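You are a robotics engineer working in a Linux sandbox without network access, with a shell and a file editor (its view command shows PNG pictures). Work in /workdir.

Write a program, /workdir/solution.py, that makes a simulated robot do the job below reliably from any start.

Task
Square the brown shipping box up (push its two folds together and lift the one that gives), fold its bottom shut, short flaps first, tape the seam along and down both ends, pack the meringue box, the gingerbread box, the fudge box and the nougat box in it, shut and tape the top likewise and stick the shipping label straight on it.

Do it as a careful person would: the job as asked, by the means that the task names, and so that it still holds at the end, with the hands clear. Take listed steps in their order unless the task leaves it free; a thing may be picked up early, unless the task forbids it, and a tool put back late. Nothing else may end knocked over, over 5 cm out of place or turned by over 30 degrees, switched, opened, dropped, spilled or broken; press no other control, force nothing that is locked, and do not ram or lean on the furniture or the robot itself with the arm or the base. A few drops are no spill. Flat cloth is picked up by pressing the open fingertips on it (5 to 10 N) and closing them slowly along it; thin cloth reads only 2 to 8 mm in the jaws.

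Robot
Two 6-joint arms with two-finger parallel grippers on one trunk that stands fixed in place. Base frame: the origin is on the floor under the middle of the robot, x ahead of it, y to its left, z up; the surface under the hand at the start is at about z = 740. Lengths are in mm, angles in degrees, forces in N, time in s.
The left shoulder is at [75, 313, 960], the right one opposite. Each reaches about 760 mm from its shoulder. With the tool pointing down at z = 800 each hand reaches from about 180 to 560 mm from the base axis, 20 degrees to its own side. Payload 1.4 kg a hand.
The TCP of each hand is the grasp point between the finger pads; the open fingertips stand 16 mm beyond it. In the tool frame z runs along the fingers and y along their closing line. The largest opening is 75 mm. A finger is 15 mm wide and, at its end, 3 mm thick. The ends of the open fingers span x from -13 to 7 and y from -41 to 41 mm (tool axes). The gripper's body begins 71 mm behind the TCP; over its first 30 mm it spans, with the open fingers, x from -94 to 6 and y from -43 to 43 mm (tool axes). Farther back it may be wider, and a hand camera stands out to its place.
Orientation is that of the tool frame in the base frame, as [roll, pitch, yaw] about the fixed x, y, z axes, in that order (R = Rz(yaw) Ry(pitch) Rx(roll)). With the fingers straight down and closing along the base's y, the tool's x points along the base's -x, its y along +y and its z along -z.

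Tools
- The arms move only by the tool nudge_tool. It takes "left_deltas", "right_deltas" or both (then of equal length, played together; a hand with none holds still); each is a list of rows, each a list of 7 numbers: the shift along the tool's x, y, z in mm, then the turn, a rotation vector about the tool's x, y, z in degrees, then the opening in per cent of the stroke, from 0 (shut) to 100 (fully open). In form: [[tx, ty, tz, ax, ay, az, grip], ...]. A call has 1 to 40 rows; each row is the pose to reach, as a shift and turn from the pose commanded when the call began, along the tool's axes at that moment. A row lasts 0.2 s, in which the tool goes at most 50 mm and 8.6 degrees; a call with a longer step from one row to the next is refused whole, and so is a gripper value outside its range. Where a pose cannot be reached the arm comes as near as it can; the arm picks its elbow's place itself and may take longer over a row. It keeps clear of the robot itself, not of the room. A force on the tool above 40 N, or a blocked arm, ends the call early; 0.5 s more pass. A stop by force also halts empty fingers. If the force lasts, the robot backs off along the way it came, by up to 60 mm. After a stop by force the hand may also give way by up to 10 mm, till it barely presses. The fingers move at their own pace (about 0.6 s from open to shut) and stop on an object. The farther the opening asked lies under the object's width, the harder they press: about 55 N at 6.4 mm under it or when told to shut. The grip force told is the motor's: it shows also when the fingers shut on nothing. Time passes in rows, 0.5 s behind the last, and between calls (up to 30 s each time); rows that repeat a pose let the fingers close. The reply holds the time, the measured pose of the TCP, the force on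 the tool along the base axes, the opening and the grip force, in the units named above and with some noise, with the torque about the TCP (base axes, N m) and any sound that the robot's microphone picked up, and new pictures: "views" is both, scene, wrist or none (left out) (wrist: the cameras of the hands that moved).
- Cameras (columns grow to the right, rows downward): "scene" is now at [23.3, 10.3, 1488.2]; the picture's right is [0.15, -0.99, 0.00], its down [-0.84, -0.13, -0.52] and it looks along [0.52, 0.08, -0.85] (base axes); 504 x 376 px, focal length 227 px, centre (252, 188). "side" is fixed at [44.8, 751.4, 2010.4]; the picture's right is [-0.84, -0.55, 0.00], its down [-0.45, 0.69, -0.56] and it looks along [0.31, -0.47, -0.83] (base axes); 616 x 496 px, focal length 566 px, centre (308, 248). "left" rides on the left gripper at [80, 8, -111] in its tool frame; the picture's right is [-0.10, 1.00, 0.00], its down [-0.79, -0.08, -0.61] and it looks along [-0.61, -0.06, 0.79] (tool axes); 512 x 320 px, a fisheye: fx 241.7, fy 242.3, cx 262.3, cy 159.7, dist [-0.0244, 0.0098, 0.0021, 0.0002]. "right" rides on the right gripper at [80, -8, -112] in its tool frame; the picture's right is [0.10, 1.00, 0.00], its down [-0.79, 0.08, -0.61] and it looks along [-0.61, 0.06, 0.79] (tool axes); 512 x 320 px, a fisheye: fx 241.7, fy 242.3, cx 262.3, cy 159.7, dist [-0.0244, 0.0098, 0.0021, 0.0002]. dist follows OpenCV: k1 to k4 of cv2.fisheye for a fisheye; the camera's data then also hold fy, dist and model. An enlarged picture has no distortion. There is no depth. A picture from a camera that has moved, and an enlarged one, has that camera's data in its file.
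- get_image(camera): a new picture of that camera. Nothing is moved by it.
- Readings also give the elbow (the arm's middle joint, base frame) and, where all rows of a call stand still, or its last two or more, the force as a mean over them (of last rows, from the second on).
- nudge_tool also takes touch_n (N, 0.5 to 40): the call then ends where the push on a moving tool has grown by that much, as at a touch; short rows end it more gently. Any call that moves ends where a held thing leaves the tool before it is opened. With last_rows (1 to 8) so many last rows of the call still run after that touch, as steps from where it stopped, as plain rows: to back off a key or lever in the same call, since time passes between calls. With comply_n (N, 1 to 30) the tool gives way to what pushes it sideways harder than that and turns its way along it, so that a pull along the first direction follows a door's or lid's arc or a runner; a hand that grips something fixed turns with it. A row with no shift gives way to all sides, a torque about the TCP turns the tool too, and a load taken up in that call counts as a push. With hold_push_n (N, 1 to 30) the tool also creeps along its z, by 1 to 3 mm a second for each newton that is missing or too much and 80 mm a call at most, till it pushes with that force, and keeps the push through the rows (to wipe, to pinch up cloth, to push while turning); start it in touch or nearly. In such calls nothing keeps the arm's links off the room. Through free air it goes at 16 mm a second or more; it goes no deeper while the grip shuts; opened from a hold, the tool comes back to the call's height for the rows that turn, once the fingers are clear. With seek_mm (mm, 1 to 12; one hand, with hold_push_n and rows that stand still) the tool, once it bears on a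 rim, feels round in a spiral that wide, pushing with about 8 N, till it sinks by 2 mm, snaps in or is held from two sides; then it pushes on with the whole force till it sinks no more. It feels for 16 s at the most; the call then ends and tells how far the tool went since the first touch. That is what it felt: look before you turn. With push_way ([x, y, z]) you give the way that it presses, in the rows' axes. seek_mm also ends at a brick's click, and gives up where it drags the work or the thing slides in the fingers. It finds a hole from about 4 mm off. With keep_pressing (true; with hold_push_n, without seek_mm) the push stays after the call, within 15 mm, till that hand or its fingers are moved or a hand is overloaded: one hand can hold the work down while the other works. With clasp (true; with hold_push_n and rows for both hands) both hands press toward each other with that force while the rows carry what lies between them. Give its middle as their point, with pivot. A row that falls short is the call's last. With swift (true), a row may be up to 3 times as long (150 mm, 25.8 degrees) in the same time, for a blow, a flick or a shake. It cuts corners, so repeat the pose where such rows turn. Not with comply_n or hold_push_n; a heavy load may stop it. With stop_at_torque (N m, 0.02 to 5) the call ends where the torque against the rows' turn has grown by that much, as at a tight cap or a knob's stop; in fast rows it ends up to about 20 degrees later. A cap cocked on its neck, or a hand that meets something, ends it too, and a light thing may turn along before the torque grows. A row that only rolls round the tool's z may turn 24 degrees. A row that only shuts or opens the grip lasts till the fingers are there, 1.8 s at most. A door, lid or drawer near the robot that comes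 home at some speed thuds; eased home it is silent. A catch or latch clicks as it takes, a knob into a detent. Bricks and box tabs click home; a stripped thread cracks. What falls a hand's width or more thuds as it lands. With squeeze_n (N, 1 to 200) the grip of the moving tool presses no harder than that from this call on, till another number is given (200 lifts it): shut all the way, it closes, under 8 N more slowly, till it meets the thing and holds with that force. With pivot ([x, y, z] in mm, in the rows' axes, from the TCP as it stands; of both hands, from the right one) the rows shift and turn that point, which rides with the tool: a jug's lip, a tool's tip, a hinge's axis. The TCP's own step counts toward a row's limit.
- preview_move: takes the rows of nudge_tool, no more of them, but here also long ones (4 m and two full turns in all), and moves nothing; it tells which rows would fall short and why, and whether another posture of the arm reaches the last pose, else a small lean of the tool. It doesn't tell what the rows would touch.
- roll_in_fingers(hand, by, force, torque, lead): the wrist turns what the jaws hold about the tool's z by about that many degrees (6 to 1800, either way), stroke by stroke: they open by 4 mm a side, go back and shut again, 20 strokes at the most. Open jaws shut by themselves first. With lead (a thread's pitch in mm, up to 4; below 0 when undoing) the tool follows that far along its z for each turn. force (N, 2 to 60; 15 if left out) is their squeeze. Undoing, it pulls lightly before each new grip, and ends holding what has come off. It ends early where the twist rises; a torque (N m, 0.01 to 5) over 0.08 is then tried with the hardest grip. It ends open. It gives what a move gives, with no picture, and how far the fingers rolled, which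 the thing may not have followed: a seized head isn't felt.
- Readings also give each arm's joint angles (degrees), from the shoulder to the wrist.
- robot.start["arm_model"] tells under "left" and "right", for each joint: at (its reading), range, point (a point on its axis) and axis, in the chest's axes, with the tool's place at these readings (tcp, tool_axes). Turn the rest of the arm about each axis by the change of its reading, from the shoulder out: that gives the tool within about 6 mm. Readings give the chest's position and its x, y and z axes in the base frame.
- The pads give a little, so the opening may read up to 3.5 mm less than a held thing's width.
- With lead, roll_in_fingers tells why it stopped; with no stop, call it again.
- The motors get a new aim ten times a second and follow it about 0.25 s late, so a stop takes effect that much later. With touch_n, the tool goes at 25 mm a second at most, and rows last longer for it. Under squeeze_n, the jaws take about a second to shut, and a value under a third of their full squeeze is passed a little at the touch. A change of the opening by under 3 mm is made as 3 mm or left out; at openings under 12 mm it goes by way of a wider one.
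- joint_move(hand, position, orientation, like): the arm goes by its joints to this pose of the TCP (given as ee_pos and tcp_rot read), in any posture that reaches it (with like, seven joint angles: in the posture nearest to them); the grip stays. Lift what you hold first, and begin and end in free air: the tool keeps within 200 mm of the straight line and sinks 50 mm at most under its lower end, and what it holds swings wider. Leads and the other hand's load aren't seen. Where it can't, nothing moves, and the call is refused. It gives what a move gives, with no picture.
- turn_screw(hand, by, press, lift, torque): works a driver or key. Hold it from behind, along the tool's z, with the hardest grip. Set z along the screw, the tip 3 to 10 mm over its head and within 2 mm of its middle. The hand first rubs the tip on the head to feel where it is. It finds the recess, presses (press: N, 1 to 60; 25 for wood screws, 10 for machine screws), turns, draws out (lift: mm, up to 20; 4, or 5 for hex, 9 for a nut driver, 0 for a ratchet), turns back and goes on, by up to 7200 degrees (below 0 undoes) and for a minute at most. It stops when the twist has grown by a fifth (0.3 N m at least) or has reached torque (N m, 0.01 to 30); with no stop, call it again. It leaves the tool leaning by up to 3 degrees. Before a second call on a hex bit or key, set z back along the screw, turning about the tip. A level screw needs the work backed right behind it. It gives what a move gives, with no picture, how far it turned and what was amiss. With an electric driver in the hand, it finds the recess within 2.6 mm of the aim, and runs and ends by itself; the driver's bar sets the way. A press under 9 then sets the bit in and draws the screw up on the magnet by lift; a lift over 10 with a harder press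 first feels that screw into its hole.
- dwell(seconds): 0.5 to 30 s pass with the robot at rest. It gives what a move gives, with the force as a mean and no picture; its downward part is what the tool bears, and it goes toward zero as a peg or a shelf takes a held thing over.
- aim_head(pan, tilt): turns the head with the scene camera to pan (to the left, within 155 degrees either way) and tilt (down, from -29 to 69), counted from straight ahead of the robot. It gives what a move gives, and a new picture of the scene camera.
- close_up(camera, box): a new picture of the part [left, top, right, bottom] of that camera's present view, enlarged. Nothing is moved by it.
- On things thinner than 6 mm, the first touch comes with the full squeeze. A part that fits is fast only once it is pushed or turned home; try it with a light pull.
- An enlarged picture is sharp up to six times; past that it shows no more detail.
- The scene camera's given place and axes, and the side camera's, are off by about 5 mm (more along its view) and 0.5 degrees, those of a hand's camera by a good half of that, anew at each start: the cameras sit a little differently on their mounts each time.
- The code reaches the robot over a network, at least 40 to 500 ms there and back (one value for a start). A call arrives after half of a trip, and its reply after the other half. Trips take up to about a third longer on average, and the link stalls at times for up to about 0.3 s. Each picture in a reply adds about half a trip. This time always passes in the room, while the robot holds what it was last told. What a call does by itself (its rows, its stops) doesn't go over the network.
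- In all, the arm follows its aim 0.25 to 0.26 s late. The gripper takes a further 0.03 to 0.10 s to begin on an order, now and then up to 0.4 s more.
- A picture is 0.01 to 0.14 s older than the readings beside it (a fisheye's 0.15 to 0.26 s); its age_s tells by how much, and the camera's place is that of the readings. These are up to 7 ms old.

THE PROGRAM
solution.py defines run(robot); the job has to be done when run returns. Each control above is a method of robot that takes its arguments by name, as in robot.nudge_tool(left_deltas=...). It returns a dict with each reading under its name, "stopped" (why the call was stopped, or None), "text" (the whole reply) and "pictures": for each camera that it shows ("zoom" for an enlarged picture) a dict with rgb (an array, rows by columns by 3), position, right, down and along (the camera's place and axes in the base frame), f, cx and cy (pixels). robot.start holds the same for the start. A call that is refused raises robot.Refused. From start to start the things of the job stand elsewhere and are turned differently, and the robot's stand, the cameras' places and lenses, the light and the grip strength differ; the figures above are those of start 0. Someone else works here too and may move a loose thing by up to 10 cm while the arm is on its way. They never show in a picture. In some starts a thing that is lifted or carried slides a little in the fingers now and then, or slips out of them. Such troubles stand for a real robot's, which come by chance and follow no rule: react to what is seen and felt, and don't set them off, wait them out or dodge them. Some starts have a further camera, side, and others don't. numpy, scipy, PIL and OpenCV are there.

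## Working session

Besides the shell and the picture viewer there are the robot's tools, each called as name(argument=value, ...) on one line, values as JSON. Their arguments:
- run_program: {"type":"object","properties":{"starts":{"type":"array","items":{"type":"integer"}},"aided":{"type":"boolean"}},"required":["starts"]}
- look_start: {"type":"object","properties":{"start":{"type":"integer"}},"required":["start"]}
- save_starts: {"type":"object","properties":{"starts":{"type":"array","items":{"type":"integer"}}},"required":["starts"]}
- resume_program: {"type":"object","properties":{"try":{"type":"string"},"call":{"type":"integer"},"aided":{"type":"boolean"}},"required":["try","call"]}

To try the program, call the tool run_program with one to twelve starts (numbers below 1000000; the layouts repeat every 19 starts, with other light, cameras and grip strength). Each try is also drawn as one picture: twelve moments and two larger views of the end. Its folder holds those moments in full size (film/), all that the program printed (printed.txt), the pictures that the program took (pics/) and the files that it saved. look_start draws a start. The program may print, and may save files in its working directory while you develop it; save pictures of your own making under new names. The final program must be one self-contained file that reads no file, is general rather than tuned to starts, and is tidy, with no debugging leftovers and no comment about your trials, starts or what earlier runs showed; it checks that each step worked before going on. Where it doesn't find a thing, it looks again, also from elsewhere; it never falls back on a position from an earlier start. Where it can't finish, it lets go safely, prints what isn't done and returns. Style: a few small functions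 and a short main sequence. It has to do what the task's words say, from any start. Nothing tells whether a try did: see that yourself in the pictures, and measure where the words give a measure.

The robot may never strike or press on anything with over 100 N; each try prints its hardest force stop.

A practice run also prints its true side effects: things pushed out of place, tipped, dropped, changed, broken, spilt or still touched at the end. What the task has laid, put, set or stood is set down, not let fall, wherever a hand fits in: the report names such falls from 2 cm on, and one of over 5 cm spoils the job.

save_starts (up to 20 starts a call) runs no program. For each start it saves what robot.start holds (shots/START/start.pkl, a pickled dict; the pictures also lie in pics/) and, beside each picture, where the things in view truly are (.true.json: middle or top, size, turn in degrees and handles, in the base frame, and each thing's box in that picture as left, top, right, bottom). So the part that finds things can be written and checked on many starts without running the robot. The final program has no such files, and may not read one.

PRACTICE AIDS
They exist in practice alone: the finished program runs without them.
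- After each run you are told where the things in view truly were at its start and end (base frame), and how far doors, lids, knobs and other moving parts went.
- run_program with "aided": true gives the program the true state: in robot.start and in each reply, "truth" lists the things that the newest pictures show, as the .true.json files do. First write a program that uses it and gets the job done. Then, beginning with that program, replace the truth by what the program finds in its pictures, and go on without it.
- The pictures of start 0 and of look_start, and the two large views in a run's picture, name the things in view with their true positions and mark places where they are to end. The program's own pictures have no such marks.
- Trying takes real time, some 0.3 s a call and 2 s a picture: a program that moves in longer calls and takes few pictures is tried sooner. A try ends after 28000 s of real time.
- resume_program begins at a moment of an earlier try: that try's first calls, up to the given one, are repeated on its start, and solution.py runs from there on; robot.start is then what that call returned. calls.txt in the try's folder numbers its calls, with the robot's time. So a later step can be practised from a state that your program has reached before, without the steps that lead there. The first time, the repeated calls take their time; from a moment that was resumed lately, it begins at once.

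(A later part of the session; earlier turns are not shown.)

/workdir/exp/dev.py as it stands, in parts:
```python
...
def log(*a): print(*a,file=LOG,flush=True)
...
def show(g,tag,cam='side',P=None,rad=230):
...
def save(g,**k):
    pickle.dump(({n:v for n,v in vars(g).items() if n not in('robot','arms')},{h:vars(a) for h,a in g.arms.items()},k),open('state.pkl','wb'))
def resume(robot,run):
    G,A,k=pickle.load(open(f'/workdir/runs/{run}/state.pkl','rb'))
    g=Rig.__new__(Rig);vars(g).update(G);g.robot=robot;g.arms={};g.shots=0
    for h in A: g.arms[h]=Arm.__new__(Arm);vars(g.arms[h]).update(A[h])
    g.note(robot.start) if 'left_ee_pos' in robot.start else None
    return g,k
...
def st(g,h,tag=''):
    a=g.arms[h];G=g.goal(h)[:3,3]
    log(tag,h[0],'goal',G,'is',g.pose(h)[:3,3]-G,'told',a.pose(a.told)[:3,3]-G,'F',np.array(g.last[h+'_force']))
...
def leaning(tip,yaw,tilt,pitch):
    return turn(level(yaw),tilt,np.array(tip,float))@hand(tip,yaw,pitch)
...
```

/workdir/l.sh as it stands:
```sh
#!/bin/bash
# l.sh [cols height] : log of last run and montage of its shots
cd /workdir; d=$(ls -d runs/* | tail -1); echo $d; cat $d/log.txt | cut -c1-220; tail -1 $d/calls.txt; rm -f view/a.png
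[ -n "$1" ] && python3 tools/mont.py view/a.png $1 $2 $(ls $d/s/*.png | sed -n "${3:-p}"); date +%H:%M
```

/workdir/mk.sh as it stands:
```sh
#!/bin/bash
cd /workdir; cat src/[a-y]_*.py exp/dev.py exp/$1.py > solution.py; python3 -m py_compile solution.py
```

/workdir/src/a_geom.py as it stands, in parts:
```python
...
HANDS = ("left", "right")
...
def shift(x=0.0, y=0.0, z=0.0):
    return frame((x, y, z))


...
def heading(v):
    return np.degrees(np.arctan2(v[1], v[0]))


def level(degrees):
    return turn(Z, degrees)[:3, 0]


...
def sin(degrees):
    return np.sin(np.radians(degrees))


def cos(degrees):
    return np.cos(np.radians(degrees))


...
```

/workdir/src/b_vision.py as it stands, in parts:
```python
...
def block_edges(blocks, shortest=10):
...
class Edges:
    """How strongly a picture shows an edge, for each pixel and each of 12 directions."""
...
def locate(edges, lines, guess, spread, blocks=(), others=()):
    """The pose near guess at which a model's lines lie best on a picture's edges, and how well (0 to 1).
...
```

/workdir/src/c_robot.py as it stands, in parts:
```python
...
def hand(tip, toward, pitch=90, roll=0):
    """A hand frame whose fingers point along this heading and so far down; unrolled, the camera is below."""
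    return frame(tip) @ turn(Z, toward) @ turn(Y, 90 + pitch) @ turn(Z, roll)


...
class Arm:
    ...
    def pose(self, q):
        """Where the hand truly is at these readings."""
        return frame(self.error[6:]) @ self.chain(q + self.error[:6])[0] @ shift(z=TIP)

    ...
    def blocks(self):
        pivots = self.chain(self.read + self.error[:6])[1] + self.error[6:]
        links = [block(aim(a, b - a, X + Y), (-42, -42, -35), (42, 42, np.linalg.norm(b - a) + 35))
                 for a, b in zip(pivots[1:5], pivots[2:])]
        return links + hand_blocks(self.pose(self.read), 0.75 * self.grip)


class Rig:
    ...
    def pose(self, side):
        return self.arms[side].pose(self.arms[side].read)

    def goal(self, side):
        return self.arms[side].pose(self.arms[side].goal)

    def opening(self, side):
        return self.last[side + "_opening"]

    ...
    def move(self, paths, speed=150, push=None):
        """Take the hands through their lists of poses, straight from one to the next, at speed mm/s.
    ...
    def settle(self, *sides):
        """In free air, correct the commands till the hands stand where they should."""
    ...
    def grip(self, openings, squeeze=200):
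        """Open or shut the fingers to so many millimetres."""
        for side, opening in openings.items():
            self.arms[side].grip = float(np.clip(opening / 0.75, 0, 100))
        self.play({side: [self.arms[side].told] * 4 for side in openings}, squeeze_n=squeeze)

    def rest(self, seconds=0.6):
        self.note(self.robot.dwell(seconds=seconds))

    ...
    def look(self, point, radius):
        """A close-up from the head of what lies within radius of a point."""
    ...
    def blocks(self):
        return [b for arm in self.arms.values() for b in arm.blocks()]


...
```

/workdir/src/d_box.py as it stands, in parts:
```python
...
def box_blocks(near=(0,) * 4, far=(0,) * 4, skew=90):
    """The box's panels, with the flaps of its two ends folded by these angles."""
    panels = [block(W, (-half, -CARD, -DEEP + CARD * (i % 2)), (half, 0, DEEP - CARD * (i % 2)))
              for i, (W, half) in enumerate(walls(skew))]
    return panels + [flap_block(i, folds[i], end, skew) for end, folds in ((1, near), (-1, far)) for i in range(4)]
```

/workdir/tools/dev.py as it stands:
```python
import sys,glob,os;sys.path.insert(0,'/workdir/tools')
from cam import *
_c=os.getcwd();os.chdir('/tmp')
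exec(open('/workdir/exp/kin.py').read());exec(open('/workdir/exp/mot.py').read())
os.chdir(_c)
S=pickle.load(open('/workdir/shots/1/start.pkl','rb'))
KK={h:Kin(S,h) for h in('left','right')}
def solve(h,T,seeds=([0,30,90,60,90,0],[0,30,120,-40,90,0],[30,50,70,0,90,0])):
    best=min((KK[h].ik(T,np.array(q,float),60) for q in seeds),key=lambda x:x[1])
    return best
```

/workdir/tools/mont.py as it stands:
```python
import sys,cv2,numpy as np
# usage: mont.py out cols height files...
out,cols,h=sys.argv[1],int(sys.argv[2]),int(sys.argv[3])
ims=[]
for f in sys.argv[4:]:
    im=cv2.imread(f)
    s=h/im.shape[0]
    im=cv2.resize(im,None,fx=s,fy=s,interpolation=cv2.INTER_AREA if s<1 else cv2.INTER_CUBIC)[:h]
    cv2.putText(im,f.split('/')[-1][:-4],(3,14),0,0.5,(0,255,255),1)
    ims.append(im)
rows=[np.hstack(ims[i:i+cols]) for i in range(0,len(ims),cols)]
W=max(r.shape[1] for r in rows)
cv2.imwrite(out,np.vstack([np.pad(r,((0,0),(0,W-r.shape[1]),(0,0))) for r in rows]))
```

```bash
cd /workdir && cat src/a_geom.py src/c_robot.py src/d_box.py
```

```text
"""Square up, tape, pack, close and label a shipping box with two soft arms."""
import cv2
import numpy as np
from scipy.optimize import least_squares
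from scipy.spatial.transform import Rotation

TABLE = 740.0
HANDS = ("left", "right")
X, Y, Z = np.eye(3)


# ---------------------------------------------------------------- geometry

def unit(v):
    return np.asarray(v, float) / np.linalg.norm(v, axis=-1, keepdims=True)


def frame(origin=(0, 0, 0), axes=np.eye(3)):
    T = np.eye(4)
    T[:3, :3], T[:3, 3] = axes, origin
    return T


def shift(x=0.0, y=0.0, z=0.0):
    return frame((x, y, z))


def turn(axis, degrees, about=(0, 0, 0)):
    R = cv2.Rodrigues(np.radians(np.asarray(axis, float) * degrees))[0]
    return frame(about - R @ about, R)


def aim(origin, z, x):
    """The frame with this z axis and its x axis as near to x as can be."""
    z = unit(z)
    x = unit(x - z * (z @ x))
    return frame(origin, np.c_[x, np.cross(z, x), z])


def at(T, points):
    return np.asarray(points, float) @ T[:3, :3].T + T[:3, 3]


def inv(T):
    return np.linalg.inv(T)


def rotvec(R):
    return Rotation.from_matrix(R[:3, :3]).as_rotvec(degrees=True)


def apart(A, B):
    """Distance and angle between two frames."""
    return np.linalg.norm(A[:3, 3] - B[:3, 3]), np.linalg.norm(rotvec(inv(A) @ B))


def between(A, B, t):
    T = A @ turn(rotvec(inv(A) @ B), t)
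    T[:3, 3] = A[:3, 3] + (B[:3, 3] - A[:3, 3]) * t
    return T


def heading(v):
    return np.degrees(np.arctan2(v[1], v[0]))


def level(degrees):
    return turn(Z, degrees)[:3, 0]


def wrap(degrees, period=360):
    return (degrees + period / 2) % period - period / 2


def sin(degrees):
    return np.sin(np.radians(degrees))


def cos(degrees):
    return np.cos(np.radians(degrees))


def block(T, low, high):
    """A cuboid as (frame at its middle, half sizes), from its corners in the frame T."""
    low, high = np.array(low, float), np.array(high, float)
    return T @ frame((low + high) / 2), np.abs(high - low) / 2


# ---------------------------------------------------------------- the arms

JOINTS = [0, 1, 3, 4, 5, 6]                           # the readings that belong to real joints
STIFFNESS = np.radians([80, 80, 80, 12, 12, 12]) * 1000  # N mm per degree
FRICTION = np.array([0.3, 0.9, 0.9, 0.9, 0.9, 0.7])   # degrees by which a joint trails its command
PARKED = np.array([-42.0, 0, 95, 75, 90, 0])
SHOWN = np.array([[26, 54, 48, 79, 90, 35], [-17, 40, 66, 75, 38, -102], [-27, 36, 70, 67, 42, 16],
                  [-39, 6, 125, 54, 45, 1], [1, 1, 103, 76, 90, 44], [8, -23, 131, 43, 36, -66],
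                  [6, -43, 159, 13, 36, -87], [44, -10, 153, -38, 56, -68], [24, 21, 115, -27, 39, -56],
                  [20, 30, 90, 35, 50, -30]], float)   # postures in which the head sees both fingertips
TIP = 16.0                                            # a hand's frame lies this far beyond the TCP


class GiveUp(Exception):
    """A step can't be done."""


def hand(tip, toward, pitch=90, roll=0):
    """A hand frame whose fingers point along this heading and so far down; unrolled, the camera is below."""
    return frame(tip) @ turn(Z, toward) @ turn(Y, 90 + pitch) @ turn(Z, roll)


def hand_blocks(T, opening=75):
    """The room that a hand takes up."""
    side = opening / 2
    return [block(T, low, high) for low, high in (
        ((-30, -side - 8, -35), (6, side + 8, 0)), ((-65, -side - 18, -60), (6, side + 18, -35)),
        ((-100, -side - 42, -125), (8, side + 42, -60)), ((-80, -36, -250), (0, 36, -125)),
        ((0, -25, -160), (112, 25, -105)))]


class Arm:
    """One arm: its geometry, how far it truly is from its readings, and what it was last told."""

    def __init__(self, start, side):
        model, chest = start["arm_model"][side], np.array(start["chest position"])
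        self.zero, self.limits = np.array(model["at"])[JOINTS], np.array(model["range"])[JOINTS].T
        self.pivots, self.axes = np.array(model["point"])[JOINTS] + chest, unit(np.array(model["axis"])[JOINTS])
        self.tool = aim(model["tcp"] + chest, *np.array(model["tool_axes"])[[2, 0]])
        self.error = np.zeros(9)                      # joint offsets and a shift of the shoulder
        self.read = self.goal = self.told = np.array(start[side + "_joint angles"])[JOINTS]
        self.lead, self.bias = np.zeros(6), np.zeros(6)
        self.push, self.grip = np.zeros(3), 100.0

    def chain(self, q):
        """The TCP's frame, the joints' places and their axes, as the robot reckons them."""
        T, pivots, axes = np.eye(4), [], []
        for pivot, axis, angle in zip(self.pivots, self.axes, q - self.zero):
            pivots.append(at(T, pivot))
            axes.append(T[:3, :3] @ axis)
            T = T @ turn(axis, angle, pivot)
        return T @ self.tool, np.array(pivots), np.array(axes)

    def pose(self, q):
        """Where the hand truly is at these readings."""
        return frame(self.error[6:]) @ self.chain(q + self.error[:6])[0] @ shift(z=TIP)

    def jacobian(self, q):
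        T, pivots, axes = self.chain(q + self.error[:6])
        return np.vstack([np.radians(np.cross(axes, at(T, TIP * Z) - pivots)).T, axes.T])

    def solve(self, T, q):
        """The readings near q that put the hand at T, and by how much they miss it."""
        weight = np.array([1, 1, 1, 3, 3, 3])
        for _ in range(40):
            now = self.pose(q)
            miss = np.r_[T[:3, 3] - now[:3, 3], rotvec(T @ inv(now))] * weight
            if np.abs(miss).max() < 0.03:
                break
            J = self.jacobian(q) * weight[:, None]
            step = np.linalg.solve(J.T @ J + 0.01 * np.eye(6), J.T @ miss)
            q = np.clip(q + step * min(1, 25 / np.abs(step).max()), self.limits[0] + 2, self.limits[1] - 2)
        return q, np.abs(miss).max()

    def give(self, q):
        """How far the soft joints must be told beyond q for the tip to push as wanted."""
        return np.degrees(self.jacobian(q)[:3].T @ self.push) / STIFFNESS

    def command(self, q):
        """The command that brings the arm to q, ahead of it by the joints' friction."""
        self.lead, self.goal = np.clip(self.lead + 6 * (q - self.goal), -FRICTION, FRICTION), q
        return np.clip(q + self.lead + self.bias + self.give(q), *self.limits)

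    def blocks(self):
        pivots = self.chain(self.read + self.error[:6])[1] + self.error[6:]
        links = [block(aim(a, b - a, X + Y), (-42, -42, -35), (42, 42, np.linalg.norm(b - a) + 35))
                 for a, b in zip(pivots[1:5], pivots[2:])]
        return links + hand_blocks(self.pose(self.read), 0.75 * self.grip)


class Rig:
    """The robot, moved by true poses of its fingertips."""

    def __init__(self, robot):
        self.robot, self.last = robot, robot.start
        self.arms = {side: Arm(robot.start, side) for side in HANDS}
        self.camera, self.camera_error = robot.start["pictures"]["scene"], np.eye(4)

    def note(self, reply):
        self.last = reply
        for side, arm in self.arms.items():
            arm.read = np.array(reply[side + "_joint angles"])[JOINTS]
        return reply

    def pose(self, side):
        return self.arms[side].pose(self.arms[side].read)

    def goal(self, side):
        return self.arms[side].pose(self.arms[side].goal)

    def opening(self, side):
        return self.last[side + "_opening"]

    def anchor(self, side):
        """Tell the arm to stay where it is, so that its command is known."""
        arm = self.arms[side]
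        q = arm.read
        T = arm.chain(q)[0]
        angles = Rotation.from_matrix(T[:3, :3]).as_euler("xyz", degrees=True)
        self.note(self.robot.joint_move(hand=side, position=T[:3, 3].tolist(), orientation=angles.tolist()))
        arm.told = arm.goal = q
        arm.lead, arm.bias, arm.push = np.zeros(6), np.zeros(6), np.zeros(3)

    def play(self, commands, **options):
        """Send equally long lists of joint commands as rows, split where a step is too long."""
        rows = {side: [] for side in commands}
        for step in zip(*commands.values()):
            ends = {side: ((rows[side] or [self.arms[side].told])[-1], q) for side, q in zip(commands, step)}
            size = max(np.max(np.array(apart(*map(self.arms[side].pose, pair))) / (46, 7.8))
                       for side, pair in ends.items())
            for side, (a, b) in ends.items():
                rows[side] += list(np.linspace(a, b, int(size) + 2)[1:])
        for first in range(0, len(rows[side]), 40):
            deltas = {}
            for side in rows:
                arm, part = self.arms[side], rows[side][first:first + 40]
                base = inv(arm.chain(arm.told)[0])
                deltas[side + "_deltas"] = [[*D[:3, 3].tolist(), *rotvec(D).tolist(), arm.grip]
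                                            for D in (base @ arm.chain(q)[0] for q in part)]
                arm.told = part[-1]
            reply = self.note(self.robot.nudge_tool(**deltas, **options))
            if reply["stopped"] or "short" in reply["text"]:
                log("STOP", reply["stopped"], [line for line in reply["text"].splitlines() if "short" in line])
                for side in rows:
                    self.anchor(side)
                return False
        return True

    def move(self, paths, speed=150, push=None):
        """Take the hands through their lists of poses, straight from one to the next, at speed mm/s.

        push gives for a hand the force that its tip is to exert by the end of the first leg.
        """
        paths = {side: [self.goal(side), *np.reshape(path, (-1, 4, 4))] for side, path in paths.items()}
        commands = {side: [] for side in paths}
        for leg in zip(*(zip(path, path[1:]) for path in paths.values())):
            size = max(max(far, 5 * angle) for far, angle in (apart(*ends) for ends in leg))
            count = max(int(size / (0.2 * speed)) + 1, 4 if push else 1)
            for side, ends in zip(paths, leg):
                arm = self.arms[side]
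                pushes = np.linspace(arm.push, (push or {}).get(side, arm.push), count + 1)
                for i in range(1, count + 1):
                    q, miss = arm.solve(between(*ends, i / count), arm.goal)
                    if miss > 2:
                        log("UNREACH", side, round(miss), q)
                    arm.push = pushes[i]
                    commands[side].append(arm.command(q))
            push = None
        return self.play(commands)

    def swing(self, postures):
        """Take the arms to these joint angles, each joint at an even pace."""
        count = int(max(np.abs(q - self.arms[side].goal).max() for side, q in postures.items()) / 6) + 1
        return self.play({side: [self.arms[side].command(step)
                                 for step in np.linspace(self.arms[side].goal, q, count + 1)[1:]]
                          for side, q in postures.items()})

    def settle(self, *sides):
        """In free air, correct the commands till the hands stand where they should."""
        for _ in range(4):
            commands = {}
            for side in sides:
                arm = self.arms[side]
                miss = arm.goal - arm.read
                if apart(self.pose(side), self.goal(side))[0] > 1.5 or np.abs(miss).max() > 0.7:
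                    off = np.abs(miss) > 0.15
                    lead = np.where(off, FRICTION * np.sign(miss), arm.lead)
                    q = arm.told + off * (miss + 0.8 * (lead - arm.lead) * (lead * arm.lead <= 0))
                    arm.lead, arm.bias = lead, q - arm.goal - lead - arm.give(arm.goal)
                    commands[side] = [np.clip(q, *arm.limits)] * 2
            if not commands:
                return
            self.play(commands)

    def grip(self, openings, squeeze=200):
        """Open or shut the fingers to so many millimetres."""
        for side, opening in openings.items():
            self.arms[side].grip = float(np.clip(opening / 0.75, 0, 100))
        self.play({side: [self.arms[side].told] * 4 for side in openings}, squeeze_n=squeeze)

    def rest(self, seconds=0.6):
        self.note(self.robot.dwell(seconds=seconds))

    def corrected(self, picture):
        axes = {k: self.camera_error[:3, :3] @ picture[k] for k in ("right", "down", "along")}
        return {**picture, **axes, "position": at(self.camera_error, picture["position"])}

    def look(self, point, radius):
        """A close-up from the head of what lies within radius of a point."""
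        view, point = self.corrected(self.camera), np.array(point, float)
        size = np.array(view["rgb"].shape[1::-1])
        half = np.minimum(size / size[1] * radius * scale(view, point), size / 2).astype(int)
        middle = np.clip(project(view, point), half, size - half).astype(int)
        reply = self.robot.close_up(camera="scene", box=np.r_[middle - half, middle + half].tolist())
        return self.corrected(reply["pictures"]["zoom"])

    def blocks(self):
        return [b for arm in self.arms.values() for b in arm.blocks()]


# ---------------------------------------------------------------- calibration

def finger_corners(side, opening):
    """The corners of the last 36 mm of a finger in the hand's frame: four at its tip, then four behind."""
    section = np.array([[5, 0, 0], [-6, 0, 0], [5, 2.5, 0], [-6, 2, 0],
                        [5.5, 0, -36], [-37, 0, -36], [5.5, 9.5, -36], [-37, 9, -36]])
    return (section + (0, opening / 2, 0)) * (1, side, 1)


def finger_match(picture, corners, reach):
    """How well a dark finger with these corners fits, for every shift of up to reach pixels."""
    pixels = project(picture, corners)
    low = np.floor(pixels.min(0)).astype(int) - 8
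    size = np.ceil(pixels.max(0)).astype(int) + 8 - low
    shape, root = np.zeros(size[::-1] * 3, np.uint8), np.ones(size[::-1], np.uint8)
    cv2.fillConvexPoly(shape, cv2.convexHull((((pixels - low) * 3 + 1) * 16).astype(np.int32)), 255, shift=4)
    cv2.fillConvexPoly(root, cv2.convexHull((pixels[4:] - low).astype(np.int32)), 0)
    shape = cv2.GaussianBlur(cv2.resize(shape, tuple(size), interpolation=cv2.INTER_AREA) / 255, (0, 0), 1)
    weight = np.clip(cv2.distanceTransform(root, cv2.DIST_L2, 3) / 8 - 0.5, 0, 1)
    outline = (-np.dstack(np.gradient(shape)) * weight[..., None]).astype(np.float32)
    slope = np.dstack(np.gradient(cv2.GaussianBlur(np.log(picture["rgb"].max(2) + np.float32(10)), (0, 0), 0.8)))
    slope /= np.linalg.norm(slope, axis=2, keepdims=True) + 0.1
    window = cv2.warpAffine(slope, np.c_[np.eye(2), reach - low], tuple(size + 2 * reach))
    return cv2.matchTemplate(window, outline, cv2.TM_CCORR) / np.linalg.norm(outline, axis=2).sum()


def find_fingertips(picture, T, opening, reach, slack):
    """The pixels of both fingertips, sought within reach mm of the pose T; None if they don't show."""
    reach, slack = (int(mm * scale(picture, T[:3, 3])) for mm in (reach, slack))
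    fingers = [at(T, finger_corners(side, opening)) for side in (-1, 1)]
    fits = [finger_match(picture, corners, reach + slack) for corners in fingers]
    both = sum(cv2.dilate(fit, np.ones((2 * slack + 1,) * 2)) for fit in fits)[slack:-slack, slack:-slack]
    u, v = cv2.minMaxLoc(cv2.GaussianBlur(both, (0, 0), 2))[3]
    peaks = [cv2.minMaxLoc(fit[v:v + 2 * slack + 1, u:u + 2 * slack + 1]) for fit in fits]
    if min(peak[1] for peak in peaks) < 0.33:
        return None
    return np.array([project(picture, corners[:4].mean(0)) + peak[3] + (u, v) - reach - slack
                     for corners, peak in zip(fingers, peaks)])


def fit_arm(arm, views):
    """Find an arm's errors from (readings, opening, picture) views of its fingertips; True if they agree."""
    def misses(error):
        arm.error, found = error, []
        for q, opening, picture, pixels in seen:
            tips = at(arm.pose(q), [finger_corners(side, opening)[:4].mean(0) for side in (-1, 1)])
            miss = (project(picture, tips) - pixels) / scale(picture, tips[0])
            found += [miss.mean(0), (miss[0] - miss[1]) / 0.6]
        return np.concatenate(found + [error / (1, 1.5, 1.5, 4, 3, 3, 20, 10, 8)])

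    for reach, slack in ((38, 5), (12, 3), (4, 2)):
        seen = [(q, opening, picture, find_fingertips(picture, arm.pose(q), opening, reach, slack))
                for q, opening, picture in views]
        seen = [view for view in seen if view[3] is not None]
        fit = least_squares(misses, arm.error, loss="soft_l1")
        arm.error = fit.x
    log("cal", len(seen), fit.fun[:-9].std(), fit.x)
    return len(seen) >= 6 and np.median(np.abs(fit.fun)) < 1.5


def show_fingers(rig, side):
    views = []
    for q in SHOWN:
        rig.swing({side: q})
        rig.rest()
        views.append((rig.arms[side].read, rig.opening(side), rig.look(rig.pose(side)[:3, 3], 80)))
    rig.swing({side: PARKED})
    return views


# ---------------------------------------------------------------- the box

# The box's frame: x along the seam, y across it, z out of the end that is worked on.
LONG, SHORT, DEEP, FLAP, CARD = 110.0, 80.0, 51.0, 80.0, 4.0


def walls(skew=90):
    """The frames of front, right, back and left wall (y inward), with their half widths."""
    lean = SHORT * np.array([cos(skew), sin(skew), 0])
    return [(frame(-lean), LONG), (shift(LONG) @ turn(Z, skew), SHORT),
            (frame(lean) @ turn(Z, 180), LONG), (shift(-LONG) @ turn(Z, 180 + skew), SHORT)]


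def flap_frame(wall, fold, end=1, skew=90):
    """The frame at a flap's crease: z toward its free edge, y out of its inner face."""
    W, _ = walls(skew)[wall]
    return W @ turn(Y, 90 - 90 * end) @ shift(z=DEEP - CARD * (wall % 2)) @ turn(X, -fold)


def flap_block(wall, fold, end=1, skew=90):
    half = walls()[wall][1] - CARD
    return block(flap_frame(wall, fold, end, skew), (-half, -CARD, 0), (half, 0, FLAP))


def box_blocks(near=(0,) * 4, far=(0,) * 4, skew=90):
    """The box's panels, with the flaps of its two ends folded by these angles."""
    panels = [block(W, (-half, -CARD, -DEEP + CARD * (i % 2)), (half, 0, DEEP - CARD * (i % 2)))
              for i, (W, half) in enumerate(walls(skew))]
    return panels + [flap_block(i, folds[i], end, skew) for end, folds in ((1, near), (-1, far)) for i in range(4)]
```

```bash
cd /workdir && cat exp/dev.py exp/e8.py exp/e9.py; cat src/b_vision.py
```

```text
# ---- dev helpers
import pickle,os
np.set_printoptions(precision=1,suppress=True,linewidth=200)
LOG=open('log.txt','w')
def log(*a): print(*a,file=LOG,flush=True)
def things(r): return {t['name'].replace('brown shipping box','').strip():t for t in r.get('truth',[])}
def show(g,tag,cam='side',P=None,rad=230):
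    if P is None: r=g.robot.get_image(camera=cam)
    else:
        p=g.side if cam=='side' else g.camera;P=np.array(P,float);size=np.array(p['rgb'].shape[1::-1])
        half=np.minimum(size/size[1]*rad*scale(p,P),size/2).astype(int);m=np.clip(project(p,P),half,size-half).astype(int)
        r=g.robot.close_up(camera=cam,box=np.r_[m-half,m+half].tolist())
    g.shots=getattr(g,'shots',0)+1;os.makedirs('s',exist_ok=True)
    cv2.imwrite('s/%02d_%s.png'%(g.shots,tag),list(r['pictures'].values())[0]['rgb'][:,:,::-1])
    t=things(r)
    log(tag,'|',' '.join(f"{''.join(w[0] for w in k.split())}={v['now']:.0f}" for k,v in sorted(t.items()) if 'now' in v and abs(v['now'])>0.6),'| in',t.get('inside',{}).get('top'),t.get('inside',{}).get('yaw'),'| tips',g.pose('left')[:3,3],g.pose('right')[:3,3])
    return t
def save(g,**k):
    pickle.dump(({n:v for n,v in vars(g).items() if n not in('robot','arms')},{h:vars(a) for h,a in g.arms.items()},k),open('state.pkl','wb'))
def resume(robot,run):
    G,A,k=pickle.load(open(f'/workdir/runs/{run}/state.pkl','rb'))
    g=Rig.__new__(Rig);vars(g).update(G);g.robot=robot;g.arms={};g.shots=0
    for h in A: g.arms[h]=Arm.__new__(Arm);vars(g.arms[h]).update(A[h])
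    g.note(robot.start) if 'left_ee_pos' in robot.start else None
    return g,k
def lowest(T,op=0):
    return min(at(T,finger_corners(s,op))[:,2].min() for s in(-1,1))
def touch(g,h,T,op=0):
    a=g.arms[h];T=shift(z=TABLE-lowest(T,op))@T
    g.move({h:shift(z=14)@T});g.settle(h);g.move({h:shift(z=-12)@T},speed=30);g.rest()
    q=a.read-(a.goal-a.read)/6;dz=TABLE-lowest(a.pose(q),op);log('touch',h,'dz',dz,g.pose(h)[:3,3]-T[:3,3],g.last[h+'_force'])
    g.move({h:shift(z=14)@T},speed=60);a.error[8]+=dz
def st(g,h,tag=''):
    a=g.arms[h];G=g.goal(h)[:3,3]
    log(tag,h[0],'goal',G,'is',g.pose(h)[:3,3]-G,'told',a.pose(a.told)[:3,3]-G,'F',np.array(g.last[h+'_force']))
def preview(g,h,Ts):
    a=g.arms[h];base=inv(a.chain(a.told)[0]);q=a.goal;rows=[]
    for T in Ts:
        q,m=a.solve(T,q)
        if m>2: return None
        D=base@a.chain(q)[0];rows.append([*D[:3,3].tolist(),*rotvec(D).tolist(),a.grip])
    return g.robot.preview_move(**{h+'_deltas':rows})
def leaning(tip,yaw,tilt,pitch):
    return turn(level(yaw),tilt,np.array(tip,float))@hand(tip,yaw,pitch)
def creep(g,h,T,n):
    A=g.goal(h)
    for i in range(n): g.move({h:between(A,T,(i+1)/n)},speed=20);g.settle(h)
def run(robot):
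    g=Rig(robot);g.side=robot.start['pictures'].get('side')
    for h in HANDS: g.anchor(h)
    g.swing({h:PARKED for h in HANDS})
    g.camera=g.note(robot.aim_head(pan=0,tilt=55))['pictures']['scene']
    B=box_blocks(skew=2);L=block_edges(B)
    T,s=locate(Edges(g.look((430,-30,TABLE),300)),L,aim((400,-30,TABLE+6.8),-X,-Y),(170,0,170,0,45,0),B);log(T[:3,3],s)
    p=g.look(T[:3,3],165)
    T2,s=locate(Edges(p),L,T,(12,18,12,1,1,1),B);log(T2[:3,3],rotvec(inv(T)@T2),s)
    g.camera_error=shift(z=TABLE+6.8-T2[2,3]);T2=g.camera_error@T2
    V={}
    for h in HANDS:
        V[h]=show_fingers(g,h);fit_arm(g.arms[h],V[h])
    z=[g.look([470,y,750],250) for y in(350,0,-350)]
    pickle.dump((V,robot.start,p,z),open('out.pkl','wb'))
    g.rest();save(g,box=T2)
def run(robot):
    g,k=resume(robot,'017_start1');B=k['box'];c=B[:3,3];yaw=heading(B[:3,0])+90
    f,l=level(yaw),level(yaw+90)
    P=lambda a,b,z:np.r_[(c+a*f+b*l)[:2],z]
    ol,t=11,16
    Lh=lambda b,z:leaning(P(-35,b,z),yaw,-t,88)@shift(y=ol/2+2.5)
    Rh=lambda b,z:leaning(P(-35,-b,z),yaw,0,88)@shift(y=-2.5)
    g.grip({'left':ol,'right':0});log(g.opening('left'),g.opening('right'))
    g.move({'left':Lh(120,860),'right':Rh(222,860)})
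    g.move({'left':Lh(120,770),'right':Rh(222,775)},speed=80);g.settle(*HANDS)
    def S(tag):
        show(g,tag,P=c+Z*20);st(g,'left');st(g,'right')
    g.move({'left':Lh(120,748)},speed=30);g.move({'left':Lh(95,748)},speed=30,push={'left':-2*Z-2*l})
    g.move({'left':Lh(95,775)},speed=60,push={'left':0*Z});S('dragged')
    Lb=box_blocks(skew=2);B,s=locate(Edges(g.look(c,200)),block_edges(Lb),B,(50,0,30,0,15,0),Lb,g.blocks());log(B[:3,3]-c,s)
    c=B[:3,3];yaw=heading(B[:3,0])+90;f,l=level(yaw),level(yaw+90)
    g.move({'left':Lh(197,770),'right':Rh(197,770)},speed=80)
    g.move({'left':Lh(197,758),'right':Rh(197,756)},speed=80);g.settle(*HANDS)
    g.move({'left':Lh(197,744),'right':Rh(197,740)},speed=30)
    g.move({'left':Lh(197,744),'right':Rh(197,740)},push={'left':-2*Z,'right':-2*Z});S('down')
    for F in(5,12,20):
        g.move({'left':Lh(190,744),'right':Rh(190,740)},push={'left':-F*l-3*Z,'right':F*l-1*Z});S('F%d'%F)
    for z in(10,20,35):
        g.move({'right':Rh(190-z/6,740+z)},push={'right':F*l});S('z%d'%z)
    g.rest();save(g,box=B)

# ---------------------------------------------------------------- pictures

def project(picture, points):
    d = (points - picture["position"]) @ np.array([picture[k] for k in ("right", "down", "along")]).T
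    return picture["f"] * d[..., :2] / d[..., 2:] + (picture["cx"], picture["cy"])


def unproject(picture, pixels, height):
    """The points at this height that lie behind these pixels."""
    d = (np.asarray(pixels, float) - (picture["cx"], picture["cy"])) / picture["f"]
    ray = d @ np.array([picture["right"], picture["down"]]) + picture["along"]
    return picture["position"] + ray * (height - picture["position"][2]) / ray[..., 2:]


def scale(picture, point):
    """Pixels to the millimetre at a point."""
    return picture["f"] / ((point - picture["position"]) @ picture["along"])


def hidden(picture, points, blocks):
    """Which points lie behind one of the blocks."""
    covered = np.zeros(len(points), bool)
    for T, half in blocks:
        start = at(inv(T), points)
        way = unit(at(inv(T), picture["position"]) - start) + 1e-9
        ends = np.array([(-half - start) / way, (half - start) / way])
        covered |= ends.max(0).min(1) > np.maximum(ends.min(0).max(1), 0) + 0.3
    return covered


def block_edges(blocks, shortest=10):
    lines = []
    for T, half in blocks:
        for i in np.flatnonzero(2 * half > shortest):
            for signs in ((1, 1), (1, -1), (-1, 1), (-1, -1)):
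                lines.append(at(T, [np.insert(signs, i, end) * half for end in (-1, 1)]))
    return lines


def dotted(lines, spacing=9):
    """Points along lines, and the lines' directions there."""
    points, ways = [], []
    for a, b in lines:
        n = max(1, int(np.linalg.norm(b - a) / spacing))
        points += [a + (b - a) * (i + 0.5) / n for i in range(n)]
        ways += [unit(b - a)] * n
    return np.array(points), np.array(ways)


class Edges:
    """How strongly a picture shows an edge, for each pixel and each of 12 directions."""

    def __init__(self, picture):
        self.picture, self.widened = picture, {}
        light = np.log(cv2.GaussianBlur(picture["rgb"].astype(np.float32), (0, 0), 0.8) + 12)
        warmth = 2.5 * cv2.GaussianBlur(light[..., 0] - light[..., 2], (0, 0), 0.8)
        down, right = np.gradient(np.dstack([light.mean(2), warmth]), axis=(0, 1))
        self.maps = []
        for angle in np.arange(12) * 15:
            across, along = down * cos(angle) - right * sin(angle), down * sin(angle) + right * cos(angle)
            step = np.maximum(np.abs(across) - np.abs(along), 0).max(2) ** 2
            self.maps.append((step / (step + 0.04 ** 2)).astype(np.float32))

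    def read(self, points, ways, slack):
        """Edge strength at points with these directions, if each may be off by slack pixels."""
        if slack not in self.widened:
            square = np.ones((2 * slack + 1,) * 2)
            self.widened[slack] = np.pad([cv2.GaussianBlur(cv2.dilate(m, square), (0, 0), 0.5 + slack / 2)
                                          for m in self.maps], ((0, 0), (1, 1), (1, 1)))
        maps, pixels = self.widened[slack], project(self.picture, points)
        d = project(self.picture, points + ways) - pixels
        direction = np.rint(np.arctan2(d[..., 1], d[..., 0]) * 12 / np.pi).astype(int) % 12
        u, v = (np.clip(pixels[..., i] + 1.5, 0, maps.shape[2 - i] - 1).astype(int) for i in (0, 1))
        return maps[direction, v, u]


def locate(edges, lines, guess, spread, blocks=(), others=()):
    """The pose near guess at which a model's lines lie best on a picture's edges, and how well (0 to 1).

    spread bounds the shifts along and turns about the model's axes; blocks are the model's own solids
    and others those of the room that may hide it.
    """
    points, ways = dotted(lines)
    seen = ~hidden(edges.picture, at(guess, points), [(guess @ T, half) for T, half in blocks] + list(others))
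    if seen.sum() < 10:
        return guess, 0.0
    points, ways = points[seen], ways[seen]
    lever = np.r_[1, 1, 1, np.full(3, np.radians(np.linalg.norm(points, axis=1).mean()))]
    random, best, reach = np.random.default_rng(0), np.zeros((1, 6)), np.array(spread, float)
    for step, count in ((5, 16000), (3, 3000), (1.5, 1500), (0.7, 800), (0.3, 600)):
        tries = best[random.integers(len(best), size=count)] + random.uniform(-1, 1, (count, 6)) * reach
        R = guess[:3, :3] @ Rotation.from_rotvec(tries[:, 3:], degrees=True).as_matrix()
        some = slice(None, None, 1 + len(points) * count // 2000000)
        fit = edges.read(points[some] @ R.transpose(0, 2, 1) + at(guess, tries[:, None, :3]),
                         ways[some] @ R.transpose(0, 2, 1), int(step * scale(edges.picture, guess[:3, 3]))).mean(1)
        best, reach = tries[np.argsort(-fit)[:count // 100]], np.minimum(reach, 1.5 * step / lever)
    found = best.mean(0)
    return guess @ frame(found[:3]) @ turn(found[3:], 1), fit.max()
```

```bash
cd /workdir && cat > exp/e9.py <<'EOF'
def run(robot):
    g,k=resume(robot,'017_start1');B=k['box'];c=B[:3,3];yaw=heading(B[:3,0])+90
    f,l=level(yaw),level(yaw+90)
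    P=lambda a,b,z:np.r_[(c+a*f+b*l)[:2],z]
    ol,t,orr,tr=0,25,30,17
    Lh=lambda b,z:leaning(P(-35,b,z),yaw,-t,87)@shift(y=ol/2+2.5)
    Rh=lambda b,z:leaning(P(-35,-b,z),yaw,tr,87)@shift(y=-orr/2-2.5)
    g.grip({'left':ol,'right':orr});log(g.opening('left'),g.opening('right'))
    g.move({'left':Lh(120,860),'right':Rh(222,870)})
    g.move({'left':Lh(120,770),'right':Rh(222,845)},speed=80);g.settle(*HANDS)
    def S(tag):
        t=show(g,tag,P=c+Z*20);st(g,'left');st(g,'right');log([(k,v['now']) for k,v in t.items() if 'now' in v and 'flap' not in k])
    g.move({'left':Lh(120,750)},speed=30);g.move({'left':Lh(90,750)},speed=30,push={'left':-2*Z-2*l})
    g.move({'left':Lh(90,775)},speed=60,push={'left':0*Z});S('dragged')
    Lb=box_blocks(skew=2);B,s=locate(Edges(g.look(c,200)),block_edges(Lb),B,(50,0,30,0,15,0),Lb,g.blocks());log(B[:3,3]-c,s)
    c=B[:3,3];yaw=heading(B[:3,0])+90;f,l=level(yaw),level(yaw+90)
    g.move({'left':Lh(197,770),'right':Rh(197,780)},speed=80)
    g.move({'left':Lh(197,756),'right':Rh(197,764)},speed=80);g.settle(*HANDS)
    g.move({'left':Lh(197,742),'right':Rh(197,750)},speed=30)
    g.move({'left':Lh(197,742),'right':Rh(197,750)},push={'left':-2*Z,'right':-2*Z});S('down')
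    for F in(5,10):
        g.move({'left':Lh(190,742),'right':Rh(190,750)},push={'left':-F*l-3*Z,'right':F*l-1*Z});S('F%d'%F)
    for z,F in((10,10),(20,10),(20,15),(20,20),(30,20)):
        g.move({'left':Lh(190,742),'right':Rh(190-z/6,750+z)},push={'left':-F*l-3*Z,'right':F*l});S('z%d_%d'%(z,F))
    g.rest();save(g,box=B)
EOF
./mk.sh e9
```

```text
(no output)
```

resume_program(try="017_start1", call=72, aided=true)

```text
start 1: the program ran to its end; ended at 183 s after 34 calls; force stops 0; side effects: none; picture: runs/027_start1/film.png
truly, at the start (base frame, mm): meringue box middle [409.0, 337.0, 761.0], turned -169.0 degrees; brown shipping box inside top [433.0, 180.0, 823.0], turned -90.0 degrees; gingerbread box middle [401.0, 509.0, 757.0], turned -46.0 degrees; fudge box middle [491.0, -370.0, 755.0], turned 93.0 degrees; nougat box middle [379.0, -408.0, 754.0], turned 130.0 degrees; shipping label middle [583.0, 400.0, 815.0], turned -90.0 degrees; short toadstool stem middle [448.0, -570.0, 777.0], turned -90.0 degrees; tall toadstool stem middle [498.0, -620.0, 788.0], turned -90.0 degrees; chocolate fir middle [548.0, -570.0, 795.0], turned -90.0 degrees; red tape gun middle [486.0, -204.0, 769.0], turned -2.0 degrees; short toadstool stem middle [448.0, -670.0, 777.0], turned -90.0 degrees; chocolate fir middle [548.0, -620.0, 795.0], turned -90.0 degrees; cake pillar middle [598.0, -570.0, 801.0], turned -90.0 degrees; drying block middle [523.0, -645.0, 754.0], turned -90.0 degrees; chocolate fir middle [548.0, -670.0, 795.0], turned -90.0 degrees; cake pillar middle [598.0, -620.0, 801.0], turned -90.0 degrees
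truly, at the end (base frame, mm): brown shipping box middle [474.0, 112.0, 742.0], turned -84.0 degrees; meringue box middle [409.0, 337.0, 761.0], turned -169.0 degrees; brown shipping box inside top [430.0, 108.0, 823.0], turned -84.0 degrees; gingerbread box middle [401.0, 509.0, 757.0], turned -46.0 degrees; fudge box middle [491.0, -370.0, 755.0], turned 93.0 degrees; nougat box middle [379.0, -408.0, 754.0], turned 130.0 degrees; shipping label middle [583.0, 400.0, 815.0], turned -90.0 degrees; brown shipping box back bottom flap middle [401.0, -57.0, 751.0], turned to 0.0 degrees (shut 90.0, open 0.0); brown shipping box right bottom flap middle [409.0, -86.0, 745.0], turned to 0.0 degrees (shut 90.0, open 0.0); brown shipping box back wall middle [492.0, -46.0, 751.0], turned to 178.0 degrees (shut 90.0, open 0.0); brown shipping box right wall middle [496.0, -77.0, 745.0], turned to 2.0 degrees (shut 90.0, open 0.0); brown shipping box left wall middle [471.0, 142.0, 748.0], turned to 2.0 degrees (shut 90.0, open 0.0); brown shipping box left bottom flap middle [384.0, 133.0, 748.0], turned to 0.0 degrees (shut 90.0, open 0.0); brown shipping box front bottom flap middle [384.0, 102.0, 742.0], turned to 0.0 degrees (shut 90.0, open 0.0); brown shipping box left top flap middle [558.0, 152.0, 748.0], turned to 0.0 degrees (shut 90.0, open 0.0); brown shipping box back top flap middle [583.0, -36.0, 751.0], turned to 0.0 degrees (shut 90.0, open 0.0)
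truly, parts that move: brown shipping box left bottom flap turns from 90 (shut) to 0 (open) degrees: 0 at the start, 0 to 0 on the way, 0 at the end; brown shipping box left wall turns from 90 (shut) to 0 (open) degrees: 2 at the start, 2 to 2 on the way, 2 at the end; brown shipping box front bottom flap turns from 90 (shut) to 0 (open) degrees: 0 at the start, 0 to 0 on the way, 0 at the end; brown shipping box left top flap turns from 90 (shut) to 0 (open) degrees: 0 at the start, 0 to 0 on the way, 0 at the end; brown shipping box front top flap turns from 90 (shut) to 0 (open) degrees: 0 at the start, 0 to 0 on the way, 0 at the end; brown shipping box right wall turns from 90 (shut) to 0 (open) degrees: 2 at the start, 2 to 2 on the way, 2 at the end; brown shipping box right bottom flap turns from 90 (shut) to 0 (open) degrees: -0 at the start, -0 to -0 on the way, 0 at the end; brown shipping box back wall turns from 90 (shut) to 0 (open) degrees: 178 at the start, 178 to 178 on the way, 178 at the end
```

```bash
cd /workdir && ./l.sh 3 330
```

```text
runs/027_start1
0.0 30.5
dragged | bw=178 lw=2 rw=2 | in [433.0, 160.0, 823.0] -89.0 | tips [427.3 186.7 766.8] [ 428.1 -143.1  839.1]
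 l goal [429.4 187.3 773.9] is [-2.1 -0.5 -7.1] told [ 5.8 -1.2  6.4] F [ 0.6  1.6 -4.3]
 r goal [ 429.  -143.7  839.9] is [-0.8  0.7 -0.8] told [ -4.7   3.3 -11.4] F [-0.9 -1.2  3.1]
[('left wall', 2.0), ('right wall', 2.0), ('back wall', 178.0)]
[  1.4 -18.6  -0.2] 0.5085429
down | bw=178 lw=2 rw=2 | in [433.0, 160.0, 823.0] -89.0 | tips [428.4 274.5 740.4] [ 436.4 -133.7  761.8]
 l goal [426.4 274.9 740.9] is [ 2.  -0.4 -0.6] told [ -6.8   0.1 -14. ] F [ 1.  -0.2  6. ]
 r goal [ 435.3 -138.1  744.9] is [ 1.1  4.3 17. ] told [-14.1 -21.6 -39.2] F [-5.2  2.  20. ]
[('left wall', 2.0), ('right wall', 2.0), ('back wall', 178.0)]
F5 | bw=178 lw=2 rw=2 | in [431.0, 149.0, 823.0] -87.0 | tips [424.8 254.2 741.1] [ 434.8 -113.8  753.5]
 l goal [426.6 267.9 740.9] is [ -1.8 -13.7   0.1] told [ -6.4 -23.6  -2.5] F [4.7 2.4 1. ]
 r goal [ 435.2 -131.1  744.9] is [-0.4 17.3  8.6] told [ -1.1  12.8 -24.3] F [-6.8 -2.5 12.4]
[('right wall', 2.0), ('left wall', 2.0), ('back wall', 178.0)]
F10 | bw=178 lw=2 rw=2 | in [431.0, 147.0, 823.0] -87.0 | tips [424.4 250.8 741.5] [ 434.6 -111.4  753.7]
 l goal [426.6 267.9 740.9] is [ -2.2 -17.    0.5] told [-10.5 -43.8   3.9] F [3.5 6.2 0.7]
 r goal [ 435.2 -131.1  744.9] is [-0.6 19.7  8.8] told [ -1.4  37.5 -16.7] F [-8.2 -6.9 11.8]
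[('right wall', 2.0), ('left wall', 2.0), ('back wall', 178.0)]
z10_10 | bw=178 lw=2 rw=2 | in [431.0, 147.0, 823.0] -87.0 | tips [423.7 250.7 741.2] [ 434.8 -110.5  754.8]
 l goal [426.6 267.9 740.9] is [ -2.9 -17.1   0.3] told [-10.5 -43.8   3.9] F [2.5 7.2 1.8]
 r goal [ 435.1 -129.4  754.9] is [-0.3 18.9 -0. ] told [ 0.2 39.  -0.1] F [-5.4 -5.5  2.3]
[('right wall', 2.0), ('left wall', 2.0), ('back wall', 178.0)]
z20_10 | bw=178 lw=2 rw=2 | in [431.0, 147.0, 824.0] -87.0 | tips [423.7 250.2 741.5] [ 434.1 -109.1  755.6]
 l goal [426.6 267.9 740.9] is [ -2.9 -17.7   0.6] told [-10.5 -43.8   3.9] F [2.6 6.1 2.1]
 r goal [ 435.1 -127.7  764.9] is [-1.  18.6 -9.3] told [ 0.3 39.  -0.1] F [-2.6 -5.3 -0.6]
[('right wall', 2.0), ('left wall', 2.0), ('back wall', 178.0)]
z20_15 | bw=178 lw=2 rw=2 | in [433.0, 111.0, 828.0] -85.0 | tips [420.4 219.5 750.7] [425.2 -75.7 763.6]
 l goal [426.6 267.9 740.9] is [ -6.2 -48.4   9.8] told [-15.1 -63.3  11.1] F [0.6 3.  0. ]
 r goal [ 435.1 -127.7  764.9] is [-9.9 52.  -1.3] told [-1.8 63.1  8.6] F [-4.3 -2.4 -1. ]
[('right wall', 2.0), ('back wall', 178.0), ('left wall', 2.0)]
z20_20 | bw=178 lw=2 rw=2 | in [430.0, 108.0, 823.0] -84.0 | tips [414.4 193.8 761.2] [422.7 -52.8 771.9]
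 l goal [426.6 267.9 740.9] is [-12.1 -74.1  20.3] told [-20.2 -82.   19.2] F [0.7 1.  1.6]
 r goal [ 435.1 -127.7  764.9] is [-12.4  75.    7. ] told [-5.2 86.6 18.5] F [-4.3 -2.8 -1.2]
[('back wall', 178.0), ('right wall', 2.0), ('left wall', 2.0)]
z30_20 | bw=178 lw=2 rw=2 | in [430.0, 108.0, 823.0] -84.0 | tips [414.3 192.4 761.8] [424.  -50.  773.5]
 l goal [426.6 267.9 740.9] is [-12.3 -75.5  20.9] told [-20.2 -82.   19.2] F [0.  0.4 0.6]
 r goal [ 435.1 -126.1  774.9] is [-11.1  76.   -1.4] told [-5.4 86.6 18.4] F [-0.9 -1.8 -3.7]
[('back wall', 178.0), ('right wall', 2.0), ('left wall', 2.0)]
106 182.9 s dwell
08:05
```

```bash
cd /workdir && cat > exp/e14.py <<'EOF'
def run(robot):
    g,k=resume(robot,'017_start1');B=k['box'];c=B[:3,3];yaw=heading(B[:3,0])+90
    f,l=level(yaw),level(yaw+90)
    P=lambda a,b,z:np.r_[(c+a*f+b*l)[:2],z]
    H=lambda a,b,z:hand(P(a,b,z),yaw,88)
    g.grip({'left':0,'right':0})
    g.move({'left':H(-68,36,860),'right':H(-30,-110,860)})
    g.move({'left':H(-68,36,770),'right':H(-30,-110,770)},speed=80);g.settle(*HANDS)
    def S(tag):
        t=show(g,tag,P=c+Z*20,rad=150);st(g,'left');log('  op',g.opening('left'),g.last['left_gripper_force'],[(k,v['now']) for k,v in t.items() if 'now' in v and k=='left wall'])
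    g.move({'left':H(-68,36,753),'right':H(-30,-110,753)},speed=30)
    g.move({'left':H(-68,36,753),'right':H(-30,-110,753)},push={'left':-2*Z,'right':-6*Z});S('down')
    for b in(32,28,24,20,16):
        g.move({'left':H(-68,b,750)},speed=20);st(g,'left')
        if g.pose('left')[2,3]<748: break
    S('in');b=(g.pose('left')[:3,3]-c)@l
    g.move({'left':H(-68,b,744),'right':H(-30,-110,760)},push={'left':-2*Z,'right':0*Z});g.move({'right':H(-30,-140,900)})
    g.move({'left':H(-68,b,744)},push={'left':0*Z})
    g.grip({'left':14});S('spread')
    for th in(6,10,15,22,30):
        g.move({'left':H(-68,b+160*(1-cos(th)),744+160*(sin(th)-sin(2)))},speed=30);S('th%d'%th)
    g.grip({'left':0});S('shut')
    g.move({'left':shift(z=60)@g.goal('left')});S('off')
    g.rest();save(g,box=B)
EOF
./mk.sh e14
```

```text
(no output)
```

resume_program(try="017_start1", call=72, aided=true)

```text
start 1: the program ran to its end; ended at 185 s after 36 calls; force stops 0; side effects: none; picture: runs/028_start1/film.png
truly, at the start (base frame, mm): meringue box middle [409.0, 337.0, 761.0], turned -169.0 degrees; brown shipping box inside top [433.0, 180.0, 823.0], turned -90.0 degrees; gingerbread box middle [401.0, 509.0, 757.0], turned -46.0 degrees; fudge box middle [491.0, -370.0, 755.0], turned 93.0 degrees; nougat box middle [379.0, -408.0, 754.0], turned 130.0 degrees; shipping label middle [583.0, 400.0, 815.0], turned -90.0 degrees; short toadstool stem middle [448.0, -570.0, 777.0], turned -90.0 degrees; tall toadstool stem middle [498.0, -620.0, 788.0], turned -90.0 degrees; chocolate fir middle [548.0, -570.0, 795.0], turned -90.0 degrees; red tape gun middle [486.0, -204.0, 769.0], turned -2.0 degrees; short toadstool stem middle [448.0, -670.0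, 777.0], turned -90.0 degrees; chocolate fir middle [548.0, -620.0, 795.0], turned -90.0 degrees; cake pillar middle [598.0, -570.0, 801.0], turned -90.0 degrees; drying block middle [523.0, -645.0, 754.0], turned -90.0 degrees; chocolate fir middle [548.0, -670.0, 795.0], turned -90.0 degrees; cake pillar middle [598.0, -620.0, 801.0], turned -90.0 degrees
truly, at the end (base frame, mm): brown shipping box middle [477.0, 179.0, 742.0], turned -90.0 degrees; meringue box middle [409.0, 337.0, 761.0], turned -169.0 degrees; brown shipping box inside top [433.0, 179.0, 823.0], turned -90.0 degrees; gingerbread box middle [401.0, 509.0, 757.0], turned -46.0 degrees; fudge box middle [491.0, -370.0, 755.0], turned 93.0 degrees; shipping label middle [583.0, 400.0, 815.0], turned -90.0 degrees; brown shipping box front bottom flap middle [386.0, 178.0, 742.0], turned to 0.0 degrees (shut 90.0, open 0.0); brown shipping box left bottom flap middle [390.0, 208.0, 748.0], turned to 0.3 degrees (shut 90.0, open 0.0); brown shipping box left wall middle [477.0, 209.0, 748.0], turned to 2.0 degrees (shut 90.0, open 0.0); brown shipping box back wall middle [479.0, 19.0, 751.0], turned to 178.0 degrees (shut 90.0, open 0.0); brown shipping box right wall middle [479.0, -11.0, 745.0], turned to 2.0 degrees (shut 90.0, open 0.0); brown shipping box back bottom flap middle [387.0, 18.0, 751.0], turned to 0.4 degrees (shut 90.0, open 0.0); brown shipping box right top flap middle [566.0, -10.0, 745.0], turned to -0.0 degrees (shut 90.0, open 0.0); brown shipping box back top flap middle [570.0, 20.0, 751.0], turned to 0.0 degrees (shut 90.0, open 0.0); brown shipping box left top flap middle [565.0, 210.0, 748.0], turned to 0.0 degrees (shut 90.0, open 0.0); brown shipping box front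 top flap middle [569.0, 180.0, 742.0], turned to -0.0 degrees (shut 90.0, open 0.0)
truly, parts that move: brown shipping box left bottom flap turns from 90 (shut) to 0 (open) degrees: 0 at the start, 0 to 0.3 on the way, 0.3 at the end; brown shipping box front bottom flap turns from 90 (shut) to 0 (open) degrees: 0 at the start, 0 to 0 on the way, 0 at the end; brown shipping box back wall turns from 90 (shut) to 0 (open) degrees: 178 at the start, 178 to 178 on the way, 178 at the end; brown shipping box right wall turns from 90 (shut) to 0 (open) degrees: 2 at the start, 2 to 2 on the way, 2 at the end; brown shipping box back bottom flap turns from 90 (shut) to 0 (open) degrees: 0 at the start, 0 to 0.4 on the way, 0.4 at the end; brown shipping box right bottom flap turns from 90 (shut) to 0 (open) degrees: -0 at the start, -0 to -0 on the way, -0 at the end; brown shipping box left wall turns from 90 (shut) to 0 (open) degrees: 2 at the start, 2 to 2 on the way, 2 at the end; brown shipping box back top flap turns from 90 (shut) to 0 (open) degrees: 0 at the start, 0 to 0 on the way, 0 at the end
```

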